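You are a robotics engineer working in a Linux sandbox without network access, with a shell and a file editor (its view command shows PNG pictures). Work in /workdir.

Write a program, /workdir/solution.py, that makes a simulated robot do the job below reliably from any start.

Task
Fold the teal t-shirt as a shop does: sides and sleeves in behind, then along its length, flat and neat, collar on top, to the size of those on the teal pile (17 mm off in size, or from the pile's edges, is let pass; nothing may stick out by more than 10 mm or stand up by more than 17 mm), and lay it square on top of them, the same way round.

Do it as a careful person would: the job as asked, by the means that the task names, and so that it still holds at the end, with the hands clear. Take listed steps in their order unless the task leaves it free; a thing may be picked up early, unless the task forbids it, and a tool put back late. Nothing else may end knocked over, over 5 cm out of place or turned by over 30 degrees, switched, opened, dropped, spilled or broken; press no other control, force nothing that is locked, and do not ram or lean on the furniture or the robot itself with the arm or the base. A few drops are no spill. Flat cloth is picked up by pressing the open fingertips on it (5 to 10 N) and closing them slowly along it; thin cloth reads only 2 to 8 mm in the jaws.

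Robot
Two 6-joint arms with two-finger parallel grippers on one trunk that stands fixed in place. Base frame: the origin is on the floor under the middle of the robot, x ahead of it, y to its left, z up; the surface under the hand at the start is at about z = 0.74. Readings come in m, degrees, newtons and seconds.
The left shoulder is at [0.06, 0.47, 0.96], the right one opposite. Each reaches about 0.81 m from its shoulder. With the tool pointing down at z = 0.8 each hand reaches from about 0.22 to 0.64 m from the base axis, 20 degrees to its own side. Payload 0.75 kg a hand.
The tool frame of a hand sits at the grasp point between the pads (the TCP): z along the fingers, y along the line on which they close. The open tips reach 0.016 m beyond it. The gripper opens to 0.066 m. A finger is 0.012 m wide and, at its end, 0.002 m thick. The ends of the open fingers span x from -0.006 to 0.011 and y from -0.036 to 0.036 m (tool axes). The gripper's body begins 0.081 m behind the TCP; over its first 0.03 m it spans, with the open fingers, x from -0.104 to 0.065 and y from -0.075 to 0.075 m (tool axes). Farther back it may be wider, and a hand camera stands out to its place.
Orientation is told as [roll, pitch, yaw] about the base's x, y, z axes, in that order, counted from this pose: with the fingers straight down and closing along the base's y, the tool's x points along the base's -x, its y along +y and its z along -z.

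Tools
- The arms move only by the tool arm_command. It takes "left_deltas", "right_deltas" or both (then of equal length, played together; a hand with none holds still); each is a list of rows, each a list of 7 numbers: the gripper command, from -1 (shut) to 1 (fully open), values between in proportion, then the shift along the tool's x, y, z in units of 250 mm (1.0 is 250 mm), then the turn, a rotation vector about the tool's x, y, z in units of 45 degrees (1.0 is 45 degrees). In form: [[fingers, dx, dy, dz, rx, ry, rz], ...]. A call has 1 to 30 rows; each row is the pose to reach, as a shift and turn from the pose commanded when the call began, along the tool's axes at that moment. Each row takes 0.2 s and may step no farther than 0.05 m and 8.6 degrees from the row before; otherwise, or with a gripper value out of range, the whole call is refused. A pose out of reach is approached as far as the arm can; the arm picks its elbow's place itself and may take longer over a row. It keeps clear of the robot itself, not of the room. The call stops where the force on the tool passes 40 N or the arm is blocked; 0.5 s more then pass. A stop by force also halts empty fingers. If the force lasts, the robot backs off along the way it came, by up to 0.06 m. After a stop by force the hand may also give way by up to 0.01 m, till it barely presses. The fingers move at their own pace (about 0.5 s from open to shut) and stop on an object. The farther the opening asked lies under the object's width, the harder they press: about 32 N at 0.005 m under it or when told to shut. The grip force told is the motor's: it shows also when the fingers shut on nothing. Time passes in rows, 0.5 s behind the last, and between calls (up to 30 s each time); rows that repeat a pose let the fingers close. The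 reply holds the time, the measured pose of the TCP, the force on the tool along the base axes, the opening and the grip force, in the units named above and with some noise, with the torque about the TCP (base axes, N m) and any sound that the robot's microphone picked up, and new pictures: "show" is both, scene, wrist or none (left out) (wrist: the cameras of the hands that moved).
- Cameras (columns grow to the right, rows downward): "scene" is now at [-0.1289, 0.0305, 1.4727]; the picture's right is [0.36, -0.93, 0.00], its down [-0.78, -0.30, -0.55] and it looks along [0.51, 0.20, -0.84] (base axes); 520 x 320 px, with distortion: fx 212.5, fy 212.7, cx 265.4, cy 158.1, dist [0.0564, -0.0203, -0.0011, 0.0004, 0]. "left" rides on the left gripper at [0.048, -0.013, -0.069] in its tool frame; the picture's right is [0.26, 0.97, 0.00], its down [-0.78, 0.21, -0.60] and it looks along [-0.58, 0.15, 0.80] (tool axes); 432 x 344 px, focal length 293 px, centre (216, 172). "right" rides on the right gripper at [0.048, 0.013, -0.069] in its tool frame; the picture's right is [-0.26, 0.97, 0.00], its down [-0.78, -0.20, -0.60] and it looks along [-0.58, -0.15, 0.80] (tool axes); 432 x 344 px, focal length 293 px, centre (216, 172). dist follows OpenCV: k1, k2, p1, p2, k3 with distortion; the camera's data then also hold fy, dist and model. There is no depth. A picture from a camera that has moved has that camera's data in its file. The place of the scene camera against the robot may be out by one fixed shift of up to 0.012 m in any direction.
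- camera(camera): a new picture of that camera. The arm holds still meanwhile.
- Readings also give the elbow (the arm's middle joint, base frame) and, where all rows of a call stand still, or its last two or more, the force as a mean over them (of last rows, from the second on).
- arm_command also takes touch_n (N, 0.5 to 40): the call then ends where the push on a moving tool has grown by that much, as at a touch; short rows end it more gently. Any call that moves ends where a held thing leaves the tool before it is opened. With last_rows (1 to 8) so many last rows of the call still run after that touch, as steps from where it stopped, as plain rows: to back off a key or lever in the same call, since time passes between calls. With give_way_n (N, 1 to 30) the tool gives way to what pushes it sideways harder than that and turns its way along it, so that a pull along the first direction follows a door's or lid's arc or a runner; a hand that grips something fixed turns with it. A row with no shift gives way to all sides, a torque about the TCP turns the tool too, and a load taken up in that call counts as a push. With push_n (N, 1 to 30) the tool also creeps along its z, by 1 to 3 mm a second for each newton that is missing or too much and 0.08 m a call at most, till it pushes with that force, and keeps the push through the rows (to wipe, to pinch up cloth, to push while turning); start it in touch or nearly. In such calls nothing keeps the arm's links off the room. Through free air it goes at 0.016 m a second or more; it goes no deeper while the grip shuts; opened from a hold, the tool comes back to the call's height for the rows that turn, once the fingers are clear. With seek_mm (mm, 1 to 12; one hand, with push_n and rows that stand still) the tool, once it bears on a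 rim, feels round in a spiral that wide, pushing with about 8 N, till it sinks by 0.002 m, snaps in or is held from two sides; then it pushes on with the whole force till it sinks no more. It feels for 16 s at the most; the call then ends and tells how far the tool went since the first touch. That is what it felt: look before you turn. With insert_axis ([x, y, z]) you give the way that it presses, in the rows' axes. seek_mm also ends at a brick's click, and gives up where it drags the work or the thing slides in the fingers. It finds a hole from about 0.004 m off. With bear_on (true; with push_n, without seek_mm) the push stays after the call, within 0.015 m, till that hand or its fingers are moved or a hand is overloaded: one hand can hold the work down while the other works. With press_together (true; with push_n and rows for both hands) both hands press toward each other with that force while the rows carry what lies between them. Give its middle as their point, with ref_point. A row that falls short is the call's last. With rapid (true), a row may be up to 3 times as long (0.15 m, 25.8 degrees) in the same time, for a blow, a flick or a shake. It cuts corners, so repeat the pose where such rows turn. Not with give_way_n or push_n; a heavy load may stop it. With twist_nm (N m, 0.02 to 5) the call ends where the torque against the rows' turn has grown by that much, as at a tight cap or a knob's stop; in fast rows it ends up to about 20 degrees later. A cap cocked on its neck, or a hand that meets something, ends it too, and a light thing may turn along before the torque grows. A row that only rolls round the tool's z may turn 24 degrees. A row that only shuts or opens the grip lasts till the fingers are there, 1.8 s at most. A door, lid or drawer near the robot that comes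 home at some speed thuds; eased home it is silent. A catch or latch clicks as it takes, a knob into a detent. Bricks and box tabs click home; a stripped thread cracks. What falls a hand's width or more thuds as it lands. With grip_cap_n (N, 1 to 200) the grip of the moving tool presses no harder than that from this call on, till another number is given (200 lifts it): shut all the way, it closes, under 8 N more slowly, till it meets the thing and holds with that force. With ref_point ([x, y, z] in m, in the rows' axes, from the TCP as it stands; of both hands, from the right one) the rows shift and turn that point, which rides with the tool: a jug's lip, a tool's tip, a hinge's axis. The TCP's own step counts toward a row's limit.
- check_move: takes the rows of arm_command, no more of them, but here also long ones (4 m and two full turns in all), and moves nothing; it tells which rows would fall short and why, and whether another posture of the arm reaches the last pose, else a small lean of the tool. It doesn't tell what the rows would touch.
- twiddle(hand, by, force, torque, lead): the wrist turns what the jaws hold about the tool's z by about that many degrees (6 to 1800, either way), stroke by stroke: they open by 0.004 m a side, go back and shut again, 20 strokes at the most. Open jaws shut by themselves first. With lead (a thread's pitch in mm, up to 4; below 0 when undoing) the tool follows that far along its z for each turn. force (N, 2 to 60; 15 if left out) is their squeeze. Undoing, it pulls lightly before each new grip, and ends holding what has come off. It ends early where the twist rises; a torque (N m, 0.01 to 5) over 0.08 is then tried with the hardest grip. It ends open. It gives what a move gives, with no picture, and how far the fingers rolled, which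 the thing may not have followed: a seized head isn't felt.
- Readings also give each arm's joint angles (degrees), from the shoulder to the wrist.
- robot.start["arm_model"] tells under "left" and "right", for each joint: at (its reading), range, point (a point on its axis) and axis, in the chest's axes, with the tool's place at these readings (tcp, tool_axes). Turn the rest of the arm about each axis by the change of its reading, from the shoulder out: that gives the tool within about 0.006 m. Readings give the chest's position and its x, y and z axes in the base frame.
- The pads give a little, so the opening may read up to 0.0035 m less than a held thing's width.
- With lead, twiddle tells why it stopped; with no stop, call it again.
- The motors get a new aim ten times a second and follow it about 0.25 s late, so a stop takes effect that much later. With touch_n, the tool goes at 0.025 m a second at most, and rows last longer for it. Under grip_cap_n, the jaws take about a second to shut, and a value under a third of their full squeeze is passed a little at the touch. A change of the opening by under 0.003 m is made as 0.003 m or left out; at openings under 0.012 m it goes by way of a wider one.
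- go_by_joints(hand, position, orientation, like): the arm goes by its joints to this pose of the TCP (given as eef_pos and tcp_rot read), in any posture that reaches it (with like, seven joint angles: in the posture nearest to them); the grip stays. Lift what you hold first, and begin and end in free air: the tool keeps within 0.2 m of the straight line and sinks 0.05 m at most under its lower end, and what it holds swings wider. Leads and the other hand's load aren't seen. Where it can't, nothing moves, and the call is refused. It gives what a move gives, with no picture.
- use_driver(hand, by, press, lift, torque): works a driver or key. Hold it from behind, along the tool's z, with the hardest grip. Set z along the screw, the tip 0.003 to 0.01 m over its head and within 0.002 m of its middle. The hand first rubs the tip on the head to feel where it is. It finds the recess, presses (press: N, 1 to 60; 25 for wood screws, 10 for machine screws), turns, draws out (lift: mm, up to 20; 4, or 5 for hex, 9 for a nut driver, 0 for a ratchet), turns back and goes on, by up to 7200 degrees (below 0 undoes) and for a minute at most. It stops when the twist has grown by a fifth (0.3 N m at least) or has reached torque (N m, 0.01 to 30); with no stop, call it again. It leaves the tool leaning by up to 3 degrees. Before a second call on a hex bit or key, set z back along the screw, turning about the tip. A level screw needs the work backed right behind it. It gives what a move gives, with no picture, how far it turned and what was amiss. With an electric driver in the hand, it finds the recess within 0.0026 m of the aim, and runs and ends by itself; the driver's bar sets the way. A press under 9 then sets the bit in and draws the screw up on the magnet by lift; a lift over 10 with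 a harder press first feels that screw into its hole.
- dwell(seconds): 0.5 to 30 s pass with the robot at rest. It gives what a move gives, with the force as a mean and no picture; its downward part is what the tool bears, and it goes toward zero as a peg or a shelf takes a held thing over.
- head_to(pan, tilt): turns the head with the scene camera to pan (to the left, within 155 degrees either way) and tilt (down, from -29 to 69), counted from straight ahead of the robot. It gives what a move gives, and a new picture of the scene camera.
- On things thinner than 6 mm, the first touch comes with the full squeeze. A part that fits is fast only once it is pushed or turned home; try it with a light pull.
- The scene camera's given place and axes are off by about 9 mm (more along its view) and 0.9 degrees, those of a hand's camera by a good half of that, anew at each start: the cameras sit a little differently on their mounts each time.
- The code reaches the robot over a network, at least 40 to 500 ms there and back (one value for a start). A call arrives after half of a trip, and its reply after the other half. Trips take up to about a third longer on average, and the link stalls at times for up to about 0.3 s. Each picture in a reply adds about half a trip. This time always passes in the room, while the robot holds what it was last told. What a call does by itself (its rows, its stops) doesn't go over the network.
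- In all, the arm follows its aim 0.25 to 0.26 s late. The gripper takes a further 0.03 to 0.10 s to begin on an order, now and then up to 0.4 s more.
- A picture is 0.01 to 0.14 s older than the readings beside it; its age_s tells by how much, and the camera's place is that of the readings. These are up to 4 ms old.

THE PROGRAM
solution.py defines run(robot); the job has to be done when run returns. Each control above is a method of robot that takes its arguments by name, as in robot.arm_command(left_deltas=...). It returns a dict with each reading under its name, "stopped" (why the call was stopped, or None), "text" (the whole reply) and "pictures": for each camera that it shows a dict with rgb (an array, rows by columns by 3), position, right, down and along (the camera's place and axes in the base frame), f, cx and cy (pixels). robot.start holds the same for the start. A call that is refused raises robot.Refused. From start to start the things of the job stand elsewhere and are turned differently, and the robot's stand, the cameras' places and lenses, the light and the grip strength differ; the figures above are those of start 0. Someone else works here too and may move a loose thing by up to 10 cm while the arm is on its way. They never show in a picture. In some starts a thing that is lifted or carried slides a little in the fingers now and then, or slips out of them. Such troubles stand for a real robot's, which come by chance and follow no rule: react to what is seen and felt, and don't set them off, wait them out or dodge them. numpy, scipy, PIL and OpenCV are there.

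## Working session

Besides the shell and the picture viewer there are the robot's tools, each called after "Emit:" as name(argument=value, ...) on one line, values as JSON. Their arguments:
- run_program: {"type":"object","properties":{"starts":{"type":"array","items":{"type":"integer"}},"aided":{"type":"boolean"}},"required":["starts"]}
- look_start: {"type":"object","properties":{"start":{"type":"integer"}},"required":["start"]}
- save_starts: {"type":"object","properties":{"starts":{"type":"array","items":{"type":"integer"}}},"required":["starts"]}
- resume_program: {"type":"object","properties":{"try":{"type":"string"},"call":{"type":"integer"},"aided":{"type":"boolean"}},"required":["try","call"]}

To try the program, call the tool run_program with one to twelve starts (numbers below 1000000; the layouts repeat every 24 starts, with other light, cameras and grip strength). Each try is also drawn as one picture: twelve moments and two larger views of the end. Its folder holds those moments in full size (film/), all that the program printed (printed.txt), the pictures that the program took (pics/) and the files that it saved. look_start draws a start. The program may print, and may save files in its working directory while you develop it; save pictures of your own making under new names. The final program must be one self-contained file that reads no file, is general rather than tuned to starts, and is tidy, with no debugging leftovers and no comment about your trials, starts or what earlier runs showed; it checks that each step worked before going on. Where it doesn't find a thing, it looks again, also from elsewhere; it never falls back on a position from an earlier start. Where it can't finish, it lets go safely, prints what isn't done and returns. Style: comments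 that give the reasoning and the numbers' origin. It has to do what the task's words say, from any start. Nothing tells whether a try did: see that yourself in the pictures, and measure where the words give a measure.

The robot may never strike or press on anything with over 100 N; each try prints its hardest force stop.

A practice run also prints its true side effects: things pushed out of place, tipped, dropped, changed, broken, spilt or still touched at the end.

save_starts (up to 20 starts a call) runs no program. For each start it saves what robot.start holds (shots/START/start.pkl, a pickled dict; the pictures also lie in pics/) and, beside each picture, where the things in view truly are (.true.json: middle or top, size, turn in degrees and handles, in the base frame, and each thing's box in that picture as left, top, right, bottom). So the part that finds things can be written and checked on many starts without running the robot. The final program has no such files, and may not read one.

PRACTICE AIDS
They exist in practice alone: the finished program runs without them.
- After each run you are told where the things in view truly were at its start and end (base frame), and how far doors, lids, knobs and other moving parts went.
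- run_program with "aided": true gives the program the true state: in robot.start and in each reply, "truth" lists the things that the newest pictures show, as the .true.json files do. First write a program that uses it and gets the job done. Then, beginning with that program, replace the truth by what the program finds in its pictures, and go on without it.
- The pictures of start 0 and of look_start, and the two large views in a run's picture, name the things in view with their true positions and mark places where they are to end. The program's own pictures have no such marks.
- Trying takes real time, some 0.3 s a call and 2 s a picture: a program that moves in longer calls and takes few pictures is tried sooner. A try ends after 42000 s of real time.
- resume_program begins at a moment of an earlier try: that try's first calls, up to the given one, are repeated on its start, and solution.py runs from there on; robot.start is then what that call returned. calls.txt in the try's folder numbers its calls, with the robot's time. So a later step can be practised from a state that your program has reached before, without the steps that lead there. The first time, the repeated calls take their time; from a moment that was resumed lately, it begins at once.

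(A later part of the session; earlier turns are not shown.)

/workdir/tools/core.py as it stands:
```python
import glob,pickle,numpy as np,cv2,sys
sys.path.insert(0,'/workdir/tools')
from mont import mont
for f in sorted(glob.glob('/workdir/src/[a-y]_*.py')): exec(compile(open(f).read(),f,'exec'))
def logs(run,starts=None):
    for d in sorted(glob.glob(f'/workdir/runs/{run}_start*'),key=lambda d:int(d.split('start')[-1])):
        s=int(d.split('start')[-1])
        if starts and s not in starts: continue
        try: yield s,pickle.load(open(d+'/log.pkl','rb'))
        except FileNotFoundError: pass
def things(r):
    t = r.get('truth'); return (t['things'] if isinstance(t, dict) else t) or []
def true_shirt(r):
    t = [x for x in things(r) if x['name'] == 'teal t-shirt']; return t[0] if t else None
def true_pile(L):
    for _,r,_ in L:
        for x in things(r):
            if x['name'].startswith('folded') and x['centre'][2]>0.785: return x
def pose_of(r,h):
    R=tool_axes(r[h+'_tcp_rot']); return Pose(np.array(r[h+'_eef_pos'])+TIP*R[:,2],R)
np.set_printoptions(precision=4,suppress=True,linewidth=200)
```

Emit:
run_program(starts=[156,157,158,159,160,161,162,163,168,169,170,171], aided=true)

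```text
start 156: the program ran to its end; ended at 391 s after 119 calls; force stops 0; side effects: none; picture: runs/069_start156/film.png
truly, at the start (base frame, m): teal t-shirt middle [0.519, 0.007, 0.768], its own corners (two of the hem, then the upper outer ends) [[0.463, 0.041, 0.742], [0.469, -0.051, 0.742], [0.491, -0.085, 0.741], [0.497, 0.098, 0.741]], the middle of its top edge [0.611, -0.037, 0.742], 20% lying open
truly, at the end (base frame, m): teal t-shirt middle [0.462, -0.479, 0.815], its own corners (two of the hem, then the upper outer ends) [[0.577, -0.462, 0.81], [0.543, -0.566, 0.809], [0.493, -0.423, 0.826], [0.462, -0.553, 0.813]], the middle of its top edge [0.565, -0.509, 0.804], 26% lying open; folded teal t-shirt middle [0.48, -0.462, 0.792], turned -104.0 degrees; folded teal t-shirt middle [0.475, -0.474, 0.771], turned -107.0 degrees; folded teal t-shirt middle [0.472, -0.471, 0.75], turned -107.0 degrees

start 157: the program ran to its end; ended at 320 s after 106 calls; force stops 0; side effects: tee pile was pushed out of place; picture: runs/069_start157/film.png
truly, at the start (base frame, m): teal t-shirt middle [0.447, 0.078, 0.768], its own corners (two of the hem, then the upper outer ends) [[0.382, 0.09, 0.742], [0.419, 0.006, 0.742], [0.452, -0.018, 0.741], [0.395, 0.156, 0.741]], the middle of its top edge [0.548, 0.068, 0.742], 21% lying open
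truly, at the end (base frame, m): teal t-shirt middle [0.41, -0.335, 0.816], its own corners (two of the hem, then the upper outer ends) [[0.503, -0.349, 0.809], [0.463, -0.407, 0.81], [0.483, -0.313, 0.821], [0.409, -0.411, 0.81]], the middle of its top edge [0.499, -0.399, 0.804], 25% lying open; folded teal t-shirt middle [0.423, -0.343, 0.792], turned -117.0 degrees; folded teal t-shirt middle [0.421, -0.344, 0.771], turned -117.0 degrees; folded teal t-shirt middle [0.411, -0.332, 0.75], turned -117.0 degrees
TROUBLE no folded shirt with its print on top is in view

start 158: the program ran to its end; ended at 375 s after 127 calls; force stops 0; side effects: none; picture: runs/069_start158/film.png
truly, at the start (base frame, m): teal t-shirt middle [0.485, 0.049, 0.768], its own corners (two of the hem, then the upper outer ends) [[0.42, 0.058, 0.742], [0.46, -0.024, 0.742], [0.493, -0.047, 0.741], [0.43, 0.125, 0.741]], the middle of its top edge [0.586, 0.041, 0.742], 20% lying open
truly, at the end (base frame, m): teal t-shirt middle [0.452, -0.478, 0.816], its own corners (two of the hem, then the upper outer ends) [[0.55, -0.497, 0.807], [0.477, -0.539, 0.82], [0.527, -0.461, 0.831], [0.44, -0.541, 0.818]], the middle of its top edge [0.55, -0.542, 0.804], 26% lying open; folded teal t-shirt middle [0.466, -0.489, 0.792], turned -126.0 degrees; folded teal t-shirt middle [0.461, -0.493, 0.771], turned -125.0 degrees; folded teal t-shirt middle [0.446, -0.472, 0.75], turned -124.0 degrees

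start 159: the program ran to its end; ended at 404 s after 124 calls; force stops 0; side effects: none; picture: runs/069_start159/film.png
truly, at the start (base frame, m): teal t-shirt middle [0.474, -0.141, 0.768], its own corners (two of the hem, then the upper outer ends) [[0.409, -0.13, 0.742], [0.448, -0.214, 0.742], [0.481, -0.237, 0.741], [0.42, -0.064, 0.741]], the middle of its top edge [0.575, -0.15, 0.742], 21% lying open
truly, at the end (base frame, m): teal t-shirt middle [0.574, -0.618, 0.815], its own corners (two of the hem, then the upper outer ends) [[0.656, -0.626, 0.809], [0.602, -0.742, 0.805], [0.663, -0.61, 0.823], [0.59, -0.684, 0.808]], the middle of its top edge [0.681, -0.661, 0.804], 29% lying open

start 160: the program ran to its end; ended at 316 s after 97 calls; force stops 0; side effects: tee pile was pushed out of place; picture: runs/069_start160/film.png
truly, at the start (base frame, m): teal t-shirt middle [0.433, -0.032, 0.768], its own corners (two of the hem, then the upper outer ends) [[0.368, -0.02, 0.742], [0.405, -0.104, 0.742], [0.438, -0.128, 0.741], [0.381, 0.046, 0.741]], the middle of its top edge [0.534, -0.042, 0.742], 20% lying open
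truly, at the end (base frame, m): teal t-shirt middle [0.348, -0.31, 0.815], its own corners (two of the hem, then the upper outer ends) [[0.456, -0.298, 0.819], [0.407, -0.388, 0.809], [0.415, -0.267, 0.825], [0.353, -0.358, 0.816]], the middle of its top edge [0.444, -0.358, 0.804], 26% lying open; folded teal t-shirt middle [0.366, -0.318, 0.792], turned -113.0 degrees; folded teal t-shirt middle [0.364, -0.322, 0.771], turned -112.0 degrees; folded teal t-shirt middle [0.371, -0.317, 0.75], turned -114.0 degrees
TROUBLE no folded shirt with its print on top is in view

start 161: the program ran to its end; ended at 70 s after 25 calls; force stops 0; side effects: souvenir tee is still touched; picture: runs/069_start161/film.png
truly, at the start (base frame, m): teal t-shirt middle [0.455, -0.091, 0.768], its own corners (two of the hem, then the upper outer ends) [[0.392, -0.074, 0.742], [0.422, -0.161, 0.742], [0.452, -0.187, 0.741], [0.41, -0.009, 0.741]], the middle of its top edge [0.555, -0.11, 0.742], 20% lying open
truly, at the end (base frame, m): teal t-shirt middle [0.38, 0.048, 0.78], its own corners (two of the hem, then the upper outer ends) [[0.503, -0.177, 0.742], [0.272, -0.157, 0.847], [0.27, 0.162, 0.917], [0.595, 0.13, 0.741]], the middle of its top edge [0.364, 0.222, 0.742], 73% lying open
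TROUBLE the cloth slipped out of the fingers

start 162: the program ran to its end; ended at 337 s after 113 calls; force stops 0; side effects: none; picture: runs/069_start162/film.png
truly, at the start (base frame, m): teal t-shirt middle [0.395, -0.105, 0.768], its own corners (two of the hem, then the upper outer ends) [[0.33, -0.096, 0.742], [0.37, -0.179, 0.742], [0.404, -0.201, 0.741], [0.34, -0.029, 0.741]], the middle of its top edge [0.496, -0.112, 0.742], 21% lying open; folded teal t-shirt middle [0.42, -0.523, 0.792], turned -90.0 degrees; folded teal t-shirt middle [0.425, -0.53, 0.771], turned -89.0 degrees; folded teal t-shirt middle [0.429, -0.525, 0.75], turned -92.0 degrees
truly, at the end (base frame, m): teal t-shirt middle [0.394, -0.531, 0.813], its own corners (two of the hem, then the upper outer ends) [[0.497, -0.459, 0.805], [0.485, -0.618, 0.804], [0.42, -0.471, 0.822], [0.402, -0.576, 0.812]], the middle of its top edge [0.504, -0.556, 0.804], 29% lying open; folded teal t-shirt middle [0.411, -0.526, 0.792], turned -93.0 degrees; folded teal t-shirt middle [0.415, -0.535, 0.771], turned -92.0 degrees; folded teal t-shirt middle [0.419, -0.534, 0.75], turned -93.0 degrees

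start 163: the program ran to its end; ended at 364 s after 104 calls; force stops 0; side effects: none; picture: runs/069_start163/film.png
truly, at the start (base frame, m): teal t-shirt middle [0.407, 0.089, 0.768], its own corners (two of the hem, then the upper outer ends) [[0.342, 0.094, 0.742], [0.388, 0.014, 0.742], [0.423, -0.006, 0.741], [0.348, 0.161, 0.741]], the middle of its top edge [0.509, 0.089, 0.742], 20% lying open; folded teal t-shirt middle [0.428, -0.391, 0.792], turned -73.0 degrees; folded teal t-shirt middle [0.434, -0.396, 0.771], turned -72.0 degrees; folded teal t-shirt middle [0.438, -0.386, 0.75], turned -74.0 degrees
truly, at the end (base frame, m): teal t-shirt middle [0.41, -0.406, 0.815], its own corners (two of the hem, then the upper outer ends) [[0.482, -0.33, 0.807], [0.511, -0.432, 0.806], [0.428, -0.333, 0.823], [0.463, -0.456, 0.818]], the middle of its top edge [0.519, -0.397, 0.804], 25% lying open; folded teal t-shirt middle [0.422, -0.396, 0.792], turned -73.0 degrees; folded teal t-shirt middle [0.429, -0.401, 0.771], turned -72.0 degrees; folded teal t-shirt middle [0.433, -0.393, 0.75], turned -73.0 degrees

start 168: the program ran to its end; ended at 413 s after 120 calls; force stops 0; side effects: none; picture: runs/069_start168/film.png
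truly, at the start (base frame, m): teal t-shirt middle [0.423, 0.073, 0.768], its own corners (two of the hem, then the upper outer ends) [[0.37, 0.112, 0.742], [0.367, 0.02, 0.742], [0.386, -0.016, 0.741], [0.41, 0.166, 0.741]], the middle of its top edge [0.51, 0.02, 0.742], 21% lying open; folded teal t-shirt middle [0.45, -0.392, 0.792], turned -94.0 degrees; folded teal t-shirt middle [0.453, -0.401, 0.771], turned -93.0 degrees; folded teal t-shirt middle [0.458, -0.397, 0.75], turned -95.0 degrees
truly, at the end (base frame, m): teal t-shirt middle [0.418, -0.385, 0.816], its own corners (two of the hem, then the upper outer ends) [[0.498, -0.367, 0.806], [0.49, -0.414, 0.807], [0.469, -0.353, 0.828], [0.445, -0.437, 0.819]], the middle of its top edge [0.53, -0.432, 0.804], 27% lying open; folded teal t-shirt middle [0.43, -0.382, 0.792], turned -103.0 degrees; folded teal t-shirt middle [0.434, -0.392, 0.771], turned -102.0 degrees; folded teal t-shirt middle [0.437, -0.394, 0.75], turned -102.0 degrees

start 169: the program ran to its end; ended at 53 s after 18 calls; force stops 0; side effects: none; picture: runs/069_start169/film.png
truly, at the start (base frame, m): teal t-shirt middle [0.398, 0.022, 0.768], its own corners (two of the hem, then the upper outer ends) [[0.335, 0.039, 0.742], [0.365, -0.048, 0.742], [0.395, -0.075, 0.741], [0.353, 0.104, 0.741]], the middle of its top edge [0.498, 0.003, 0.742], 21% lying open; folded teal t-shirt middle [0.501, -0.489, 0.792], turned -91.0 degrees; folded teal t-shirt middle [0.506, -0.496, 0.771], turned -90.0 degrees; folded teal t-shirt middle [0.51, -0.492, 0.75], turned -93.0 degrees
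truly, at the end (base frame, m): teal t-shirt middle [0.363, 0.03, 0.758], its own corners (two of the hem, then the upper outer ends) [[0.362, -0.037, 0.747], [0.332, -0.105, 0.741], [0.294, -0.128, 0.747], [0.369, 0.251, 0.752]], the middle of its top edge [0.436, 0.028, 0.742], 34% lying open; folded teal t-shirt middle [0.501, -0.489, 0.792], turned -91.0 degrees; folded teal t-shirt middle [0.506, -0.496, 0.771], turned -90.0 degrees; folded teal t-shirt middle [0.51, -0.492, 0.75], turned -93.0 degrees
TROUBLE the shirt did not come open

start 170: the program ran to its end; ended at 353 s after 118 calls; force stops 0; side effects: none; picture: runs/069_start170/film.png
truly, at the start (base frame, m): teal t-shirt middle [0.386, -0.03, 0.768], its own corners (two of the hem, then the upper outer ends) [[0.321, -0.022, 0.742], [0.363, -0.104, 0.742], [0.397, -0.125, 0.741], [0.329, 0.045, 0.741]], the middle of its top edge [0.487, -0.034, 0.742], 20% lying open; folded teal t-shirt middle [0.357, -0.592, 0.792], turned -117.0 degrees; folded teal t-shirt middle [0.356, -0.596, 0.771], turned -116.0 degrees; folded teal t-shirt middle [0.363, -0.593, 0.75], turned -119.0 degrees
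truly, at the end (base frame, m): teal t-shirt middle [0.347, -0.577, 0.816], its own corners (two of the hem, then the upper outer ends) [[0.431, -0.616, 0.809], [0.414, -0.642, 0.811], [0.415, -0.548, 0.82], [0.347, -0.632, 0.82]], the middle of its top edge [0.445, -0.621, 0.804], 25% lying open; folded teal t-shirt middle [0.36, -0.59, 0.792], turned -115.0 degrees; folded teal t-shirt middle [0.358, -0.594, 0.771], turned -115.0 degrees; folded teal t-shirt middle [0.365, -0.59, 0.75], turned -117.0 degrees

start 171: the program ran to its end; ended at 314 s after 102 calls; force stops 0; side effects: none; picture: runs/069_start171/film.png
truly, at the start (base frame, m): teal t-shirt middle [0.446, -0.095, 0.768], its own corners (two of the hem, then the upper outer ends) [[0.388, -0.065, 0.742], [0.399, -0.156, 0.742], [0.423, -0.189, 0.741], [0.419, -0.006, 0.741]], the middle of its top edge [0.54, -0.134, 0.742], 21% lying open; folded teal t-shirt middle [0.444, -0.523, 0.792], turned -74.0 degrees; folded teal t-shirt middle [0.45, -0.527, 0.771], turned -73.0 degrees; folded teal t-shirt middle [0.454, -0.518, 0.75], turned -75.0 degrees
truly, at the end (base frame, m): teal t-shirt middle [0.413, -0.531, 0.818], its own corners (two of the hem, then the upper outer ends) [[0.509, -0.501, 0.811], [0.506, -0.562, 0.804], [0.449, -0.458, 0.832], [0.451, -0.575, 0.831]], the middle of its top edge [0.522, -0.545, 0.821], 23% lying open; folded teal t-shirt middle [0.432, -0.526, 0.792], turned -85.0 degrees; folded teal t-shirt middle [0.44, -0.527, 0.771], turned -83.0 degrees; folded teal t-shirt middle [0.444, -0.522, 0.75], turned -84.0 degrees
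```

```bash
cd /workdir; for d in runs/069_start*; do echo "== $d $(head -1 $d/log.txt | cut -c1-10)"; grep -h "MISHAP\|TROUBLE\|HALFOK\|OVERHANG\|FIX\|HOME\|SHOVE\|SLABS start\|SLABS home\|TELL patted\|TELL laid" $d/log.txt | cut -c1-220; done
```

```text
== runs/069_start156 variant 0 
HOME F(0.480,-0.466,-11.7)
SLABS start [(0.481, -0.469, -12.0), (0.483, -0.483, -11.0), (0.489, -0.476, -13.0)]
HALFOK True
TELL laid [0.384, -0.198, 0.792] -95.0 [[-107, -93, 22], [92, -96, 13], [84, 76, 8], [-111, 61, 16]] 0.837
OVERHANG [5.0, -1.0, -16.0, 29.0] [-22.0, -18.0]
FIX [0.003, 0.0206] 1.8863151850774396
OVERHANG [0.0, -1.0, -3.0, 26.0] [-14.0, -13.0]
FIX [0.0006, 0.0136] 0.5025942000504141
OVERHANG [2.0, -1.0, -1.0, 24.0] [-13.0, -12.0]
TELL patted [0.387, -0.187, 0.792] -92.0 [[-112, -95, 14], [92, -99, 17], [83, 75, 8], [-112, 58, 15]] 0.835
SHOVE [-90.0, 0.14, 10.0, 185.7143] F(0.381,-0.196,-4.1) F(0.427,-0.330,21.9) F(0.422,-0.333,16.6)
SHOVE [0.0, 0.07, -10.0, -185.7143] F(0.422,-0.333,16.6) F(0.494,-0.333,3.6) F(0.437,-0.332,14.2)
SHOVE [0.0, 0.07, -10.0, -371.4286] F(0.437,-0.332,14.2) F(0.507,-0.343,-11.8) F(0.455,-0.333,4.4)
SHOVE [-90.0, 0.135, 10.0, -96.3155] F(0.455,-0.333,4.4) F(0.474,-0.468,-8.6) F(0.458,-0.467,-13.0)
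SHOVE [-90.0, 0.07, 10.0, 0.0] F(0.458,-0.467,-13.0) F(0.455,-0.538,-13.0) F(0.444,-0.549,-18.3)
SHOVE [90.0, 0.0896, -4.6674, 0.0] F(0.444,-0.549,-18.3) F(0.480,-0.466,-18.3) F(0.473,-0.470,-17.7)
SLABS home [(0.48, -0.462, -14.0), (0.475, -0.474, -17.0), (0.472, -0.471, -17.0)]
== runs/069_start157 variant 0 
HOME F(0.423,-0.447,-25.6)
SLABS start [(0.417, -0.444, -26.0), (0.416, -0.448, -25.0), (0.423, -0.444, -28.0)]
HALFOK True
TELL laid [0.378, -0.181, 0.792] -88.0 [[-110, 78, 23], [-112, -70, 23], [101, -72, 2], [86, 67, 8]] 0.845
OVERHANG [9.0, -20.0, -17.0, -2.0] [-8.0, -3.0]
FIX [0.0146, 0.0059] 2.172370899059814
OVERHANG [1.0, -15.0, -16.0, -8.0] [-4.0, -3.0]
OVERHANG [3.0, -15.0, -15.0, -8.0] [-3.0, -3.0]
TELL patted [0.378, -0.181, 0.792] -88.0 [[-114, 73, 17], [-103, -78, 12], [117, -59, 3], [89, 72, 2]] 0.837
SHOVE [-90.0, 0.14, 10.0, -185.7143] F(0.380,-0.181,2.6) F(0.379,-0.323,-23.4) F(0.370,-0.319,-22.1)
TROUBLE no folded shirt with its print on top is in view
== runs/069_start158 variant 1 
HOME F(0.479,-0.495,-30.3)
SLABS start [(0.475, -0.495, -30.0), (0.473, -0.499, -29.0), (0.48, -0.497, -31.0)]
HALFOK True
TELL laid [0.375, -0.183, 0.792] -89.0 [[-116, 77, 14], [-103, -76, 7], [87, -81, 3], [66, 90, 14]] 0.852
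OVERHANG [12.0, -14.0, -7.0, -4.0] [-2.0, -1.0]
FIX [0.0132, 0.0015] 0.2654462552308847
OVERHANG [8.0, -8.0, -8.0, -4.0] [-2.0, -2.0]
OVERHANG [10.0, -7.0, -8.0, -2.0] [-3.0, -3.0]
TELL patted [0.375, -0.183, 0.792] -89.0 [[-107, 87, 12], [-112, -74, 17], [97, -82, 3], [62, 93, 4]] 0.848
SHOVE [-90.0, 0.07, 9.9819, 185.7143] F(0.378,-0.179,1.2) F(0.400,-0.246,14.2) F(0.392,-0.244,14.1)
SHOVE [-90.0, 0.14, 10.0, -185.7143] F(0.392,-0.244,14.1) F(0.419,-0.383,-11.9) F(0.407,-0.381,-11.3)
SHOVE [0.0, 0.0922, -10.0, -141.0046] F(0.407,-0.381,-11.3) F(0.490,-0.425,-24.3) F(0.504,-0.417,-19.0)
SHOVE [-90.0, 0.0817, 7.5799, -159.1163] F(0.504,-0.417,-19.0) F(0.479,-0.495,-32.0) F(0.470,-0.490,-37.8)
SLABS home [(0.466, -0.489, -36.0), (0.461, -0.493, -35.0), (0.446, -0.472, -34.0)]
== runs/069_start159 variant 0 
HOME F(0.575,-0.621,-22.9)
SLABS start []
HALFOK True
TELL laid [0.381, -0.189, 0.792] -90.0 [[-111, 69, 27], [-106, -73, 7], [99, -83, 5], [93, 92, 6]] 0.84
OVERHANG [3.0, -6.0, -5.0, 11.0] [-8.0, -9.0]
FIX [0.0045, 0.0084] -0.13091831822569136
OVERHANG [2.0, -5.0, -4.0, 13.0] [-9.0, -8.0]
FIX [0.0034, 0.0085] 0.30278761247344926
OVERHANG [4.0, -5.0, -5.0, 12.0] [-9.0, -9.0]
TELL patted [0.381, -0.189, 0.792] -90.0 [[-112, 70, 28], [-110, -75, 13], [102, -82, 6], [100, 87, 8]] 0.841
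SHOVE [-90.0, 0.14, 10.0, 92.8571] F(0.380,-0.186,0.8) F(0.422,-0.322,13.8) F(0.404,-0.322,9.1)
SHOVE [-90.0, 0.24, 10.0, -54.1667] F(0.404,-0.322,9.1) F(0.458,-0.559,-3.9) F(0.422,-0.555,-8.6)
SHOVE [-90.0, 0.07, 10.0, 185.7143] F(0.422,-0.555,-8.6) F(0.431,-0.626,4.4) F(0.422,-0.627,0.8)
SHOVE [-90.0, 0.07, 10.0, -185.7143] F(0.422,-0.627,0.8) F(0.427,-0.698,-12.2) F(0.414,-0.692,-16.8)
SHOVE [0.0, 0.133, 10.0, 0.0] F(0.414,-0.692,-16.8) F(0.548,-0.708,-16.8) F(0.539,-0.724,-22.0)
SHOVE [90.0, 0.109, 3.0611, 0.0] F(0.539,-0.724,-22.0) F(0.575,-0.621,-22.0) F(0.582,-0.611,-21.5)
SLABS home []
== runs/069_start160 variant 1 
HOME F(0.464,-0.546,-32.2)
SLABS start [(0.46, -0.545, -32.0), (0.457, -0.549, -31.0), (0.465, -0.547, -34.0)]
HALFOK True
TELL laid [0.385, -0.184, 0.792] -89.0 [[-110, 77, 19], [-107, -84, 16], [92, -75, 10], [74, 93, 7]] 0.841
OVERHANG [6.0, -16.0, -8.0, -1.0] [-4.0, -6.0]
OVERHANG [10.0, -16.0, -5.0, 0.0] [-3.0, -7.0]
TELL patted [0.385, -0.184, 0.792] -89.0 [[-114, 76, 14], [-115, -84, 9], [86, -85, 6], [72, 95, 6]] 0.835
SHOVE [-90.0, 0.14, 10.0, -185.7143] F(0.386,-0.182,1.3) F(0.382,-0.324,-24.7) F(0.369,-0.318,-22.9)
TROUBLE no folded shirt with its print on top is in view
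== runs/069_start161 variant 2 
HOME F(0.506,-0.565,5.2)
SLABS start [(0.503, -0.567, 6.0), (0.51, -0.569, 7.0)]
TROUBLE the cloth slipped out of the fingers
== runs/069_start162 variant 2 
HOME F(0.425,-0.529,-0.0)
SLABS start [(0.42, -0.523, 0.0), (0.425, -0.53, 1.0), (0.429, -0.525, -2.0)]
HALFOK False
TELL laid [0.369, -0.19, 0.792] -89.0 [[-118, -86, 32], [81, -111, -1], [77, 81, 8], [-104, 86, 15]] 0.838
OVERHANG [18.0, -14.0, -8.0, 21.0] [-15.0, -8.0]
FIX [0.0157, 0.0121] 2.649056774149208
OVERHANG [8.0, -11.0, -4.0, 21.0] [-13.0, -7.0]
FIX [0.0098, 0.0102] 2.349754671328519
OVERHANG [10.0, -10.0, -2.0, 20.0] [-11.0, -6.0]
TELL patted [0.369, -0.19, 0.792] -89.0 [[-114, -87, 16], [84, -109, -1], [77, 93, 6], [-107, 85, 13]] 0.838
SHOVE [-90.0, 0.24, 7.0225, 0.0] F(0.371,-0.191,2.0) F(0.409,-0.430,2.0) F(0.385,-0.432,0.4)
SHOVE [-90.0, 0.07, 10.0, 185.7143] F(0.385,-0.432,0.4) F(0.406,-0.500,13.4) F(0.398,-0.510,11.9)
SHOVE [-90.0, 0.07, 10.0, -185.7143] F(0.398,-0.510,11.9) F(0.417,-0.578,-1.1) F(0.408,-0.587,-3.1)
SHOVE [90.0, 0.0588, -10.0, 0.0] F(0.408,-0.587,-3.1) F(0.421,-0.529,-3.1) F(0.416,-0.530,-1.5)
SLABS home [(0.411, -0.526, -3.0), (0.415, -0.535, -2.0), (0.419, -0.534, -3.0)]
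== runs/069_start163 variant 0 
HOME F(0.431,-0.394,17.6)
SLABS start [(0.428, -0.391, 17.0), (0.434, -0.396, 18.0), (0.438, -0.386, 16.0)]
HALFOK True
TELL laid [0.369, -0.19, 0.792] -88.0 [[-107, 69, 18], [-111, -73, 25], [101, -84, 10], [70, 91, 10]] 0.841
OVERHANG [9.0, -12.0, -18.0, 8.0] [-13.0, -6.0]
FIX [0.0103, 0.0104] 2.773742919806419
OVERHANG [4.0, -10.0, -17.0, 5.0] [-11.0, -7.0]
OVERHANG [9.0, -10.0, -17.0, 6.0] [-11.0, -7.0]
TELL patted [0.369, -0.19, 0.792] -88.0 [[-109, 68, 12], [-113, -78, 11], [108, -75, 7], [93, 69, 7]] 0.839
SHOVE [-90.0, 0.2093, 6.7912, 62.113] F(0.370,-0.188,3.1) F(0.429,-0.390,16.1) F(0.425,-0.400,17.7)
SLABS home [(0.422, -0.396, 17.0), (0.429, -0.401, 18.0), (0.433, -0.393, 17.0)]
== runs/069_start168 variant 2 
HOME F(0.449,-0.390,-3.9)
SLABS start [(0.45, -0.392, -4.0), (0.453, -0.401, -3.0), (0.458, -0.397, -5.0)]
HALFOK True
TELL laid [0.377, -0.197, 0.792] -93.0 [[-99, -80, 27], [96, -97, 1], [96, 64, 14], [-112, 59, 14]] 0.842
OVERHANG [11.0, -2.0, -11.0, 16.0] [-13.0, -6.0]
FIX [0.0064, 0.0104] 2.9043245236233695
OVERHANG [6.0, 0.0, -12.0, 15.0] [-13.0, -7.0]
FIX [0.0032, 0.0109] 2.388893456481438
OVERHANG [10.0, 1.0, -11.0, 14.0] [-13.0, -8.0]
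TELL patted [0.377, -0.197, 0.792] -93.0 [[-114, -64, 12], [103, -92, -1], [97, 69, 13], [-113, 61, 15]] 0.839
SHOVE [-90.0, 0.14, 9.8054, 185.7143] F(0.377,-0.195,-2.5) F(0.426,-0.328,23.5) F(0.401,-0.339,16.8)
SHOVE [90.0, 0.07, -10.0, 185.7143] F(0.401,-0.339,16.8) F(0.385,-0.270,29.8) F(0.382,-0.262,26.5)
SHOVE [-90.0, 0.14, 10.0, -185.7143] F(0.382,-0.262,26.5) F(0.438,-0.393,0.5) F(0.409,-0.384,-6.8)
SHOVE [90.0, 0.04, -10.0, 0.0] F(0.409,-0.384,-6.8) F(0.420,-0.345,-6.8) F(0.421,-0.332,-12.0)
SHOVE [90.0, 0.07, -10.0, 0.0] F(0.421,-0.332,-12.0) F(0.447,-0.266,-12.0) F(0.452,-0.261,-16.2)
SHOVE [-90.0, 0.1249, 8.5167, 104.0806] F(0.452,-0.261,-16.2) F(0.449,-0.387,-3.2) F(0.432,-0.381,-13.0)
SLABS home [(0.43, -0.382, -13.0), (0.434, -0.392, -12.0), (0.437, -0.394, -12.0)]
== runs/069_start169 variant 1 
HOME F(0.505,-0.491,-1.0)
SLABS start [(0.501, -0.489, -1.0), (0.506, -0.496, 0.0), (0.51, -0.492, -3.0)]
MISHAP pinch_open_side the shirt did not come open
MISHAP pinch_open_side the shirt did not come open
TROUBLE the shirt did not come open
== runs/069_start170 variant 2 
HOME F(0.358,-0.594,-27.1)
SLABS start [(0.357, -0.592, -27.0), (0.356, -0.596, -26.0), (0.363, -0.593, -29.0)]
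HALFOK True
TELL laid [0.378, -0.181, 0.792] -86.0 [[-115, 75, 25], [-105, -74, 19], [91, -59, 12], [71, 107, 13]] 0.842
OVERHANG [8.0, -15.0, 6.0, -8.0] [7.0, 0.0]
FIX [0.0118, -0.0041] -2.5466669055616156
OVERHANG [3.0, -14.0, -1.0, -7.0] [3.0, -2.0]
OVERHANG [6.0, -14.0, -2.0, -8.0] [3.0, -2.0]
TELL patted [0.378, -0.181, 0.792] -86.0 [[-111, 75, 21], [-111, -74, 9], [93, -72, 7], [78, 96, 13]] 0.841
SHOVE [-90.0, 0.24, -7.1175, 0.0] F(0.378,-0.177,4.5) F(0.367,-0.418,4.5) F(0.391,-0.408,2.4)
SHOVE [-90.0, 0.1853, 0.8087, -140.2761] F(0.391,-0.408,2.4) F(0.359,-0.590,-23.6) F(0.361,-0.591,-24.2)
SLABS home [(0.36, -0.59, -25.0), (0.358, -0.594, -25.0), (0.365, -0.59, -27.0)]
== runs/069_start171 variant 1 
HOME F(0.443,-0.524,16.2)
SLABS start [(0.444, -0.523, 16.0), (0.45, -0.527, 17.0), (0.454, -0.518, 15.0)]
HALFOK True
TELL laid [0.374, -0.199, 0.792] -84.0 [[-113, 73, 25], [-103, -86, 24], [100, -65, 2], [78, 70, 28]] 0.849
OVERHANG [7.0, -20.0, -17.0, -8.0] [-4.0, -6.0]
OVERHANG [8.0, -20.0, -17.0, -7.0] [-5.0, 5.0]
TELL patted [0.374, -0.199, 0.792] -84.0 [[-115, 72, 24], [-106, -87, 16], [99, -66, 3], [74, 70, 13]] 0.845
SHOVE [-90.0, 0.24, -0.7818, 54.1667] F(0.374,-0.198,6.3) F(0.424,-0.433,19.3) F(0.414,-0.432,12.3)
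SHOVE [-90.0, 0.0957, 5.2614, 0.0] F(0.414,-0.432,12.3) F(0.443,-0.524,12.3) F(0.433,-0.529,5.9)
SLABS home [(0.432, -0.526, 5.0), (0.44, -0.527, 7.0), (0.444, -0.522, 6.0)]
```

```bash
cd /workdir && python3 tools/u4.py 069
```

```text
156 strip len 403 W [148 150 154 157 149 149 154 155 157 156 153 148] near [74 75 80 83 74 75 79 80 82 83 82 83]
156 stage len 220 W [160 159 162 169 167 165 147] near [80 78 80 85 84 83 78]
156 laid len 234 W [197 204 199 196 191 185 171] near [ 94 102 100  98  96  92  86]
157 strip len 411 W [152 151 149 146 145 144 146 146 146 145 142 140] near [74 75 75 73 72 72 74 75 76 76 76 77]
157 stage len 205 W [168 163 162 160 162 158   0] near [84 83 81 79 81 81  0]
157 laid len 219 W [170 172 164 159 156 152 117] near [85 86 83 80 80 77 48]
158 strip len 399 W [149 158 160 165 164 165 164 162 161 157 152 149] near [75 79 80 83 82 83 82 79 79 77 73 71]
158 stage len 214 W [162 165 170 177 180 177   0] near [81 83 85 89 90 87  0]
158 laid len 230 W [176 180 175 174 172 170 160] near [88 89 88 87 86 84 77]
159 strip len 385 W [144 147 155 144 143 142 143 143 143 143 144 144] near [71 73 83 72 72 71 73 75 76 77 78 77]
159 stage len 209 W [155 157 161 164 163 153   0] near [77 79 81 82 81 78  0]
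159 laid len 234 W [184 187 195 186 174 167 150] near [83 85 98 92 87 83 71]
160 strip len 402 W [158 160 158 157 154 156 158 156 153 150 143 136] near [79 80 79 77 76 79 84 84 84 85 85 85]
160 stage len 215 W [160 164 163 170 175 172  29] near [78 82 83 83 86 88 10]
160 laid len 223 W [180 180 175 171 168 166 158] near [88 91 89 87 84 82 79]
162 strip len 413 W [165 167 167 163 161 158 156 153 148 144 150 153] near [82 84 84 82 80 79 78 77 76 75 83 92]
162 stage len 218 W [164 171 175 175 180 180 101] near [81 85 86 85 90 93 85]
162 laid len 229 W [196 203 198 193 188 178 179] near [ 99 102 100  98  96  94  94]
163 strip len 422 W [150 151 151 145 145 146 147 148 147 147 143 142] near [74 76 77 73 72 73 75 76 77 78 78 79]
163 stage len 217 W [155 155 158 158 159 157  70] near [78 78 78 79 80 79  0]
163 laid len 223 W [182 179 175 167 163 160 143] near [90 92 89 84 84 83 78]
168 strip len 421 W [169 174 172 166 162 160 156 152 148 142 135 129] near [82 87 86 83 81 80 78 78 79 80 79 79]
168 stage len 221 W [171 176 173 167 163 165 145] near [83 88 87 84 82 83 65]
168 laid len 241 W [196 195 190 185  87 172 164] near [98 99 96 93  0 88 85]
170 strip len 397 W [162 163 159 159 157 154 152 145 139 138 132 127] near [79 81 81 80 78 77 79 80 79 78 77 76]
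170 stage len 216 W [163 163 160 159 158 162  71] near [80 82 80 80 79 80 71]
170 laid len 227 W [190 188 184 176 170 164 153] near [96 93 92 89 85 82 73]
171 strip len 389 W [149 154 151 150 149 151 151 150 147 144 136 134] near [75 77 76 75 74 76 78 78 78 77 76 74]
171 stage len 211 W [149 155 156 161 168 147   0] near [73 76 77 79 83 83  0]
171 laid len 220 W [166 166 165 164  74  71 132] near [81 83 84 86  0  0 65]
```

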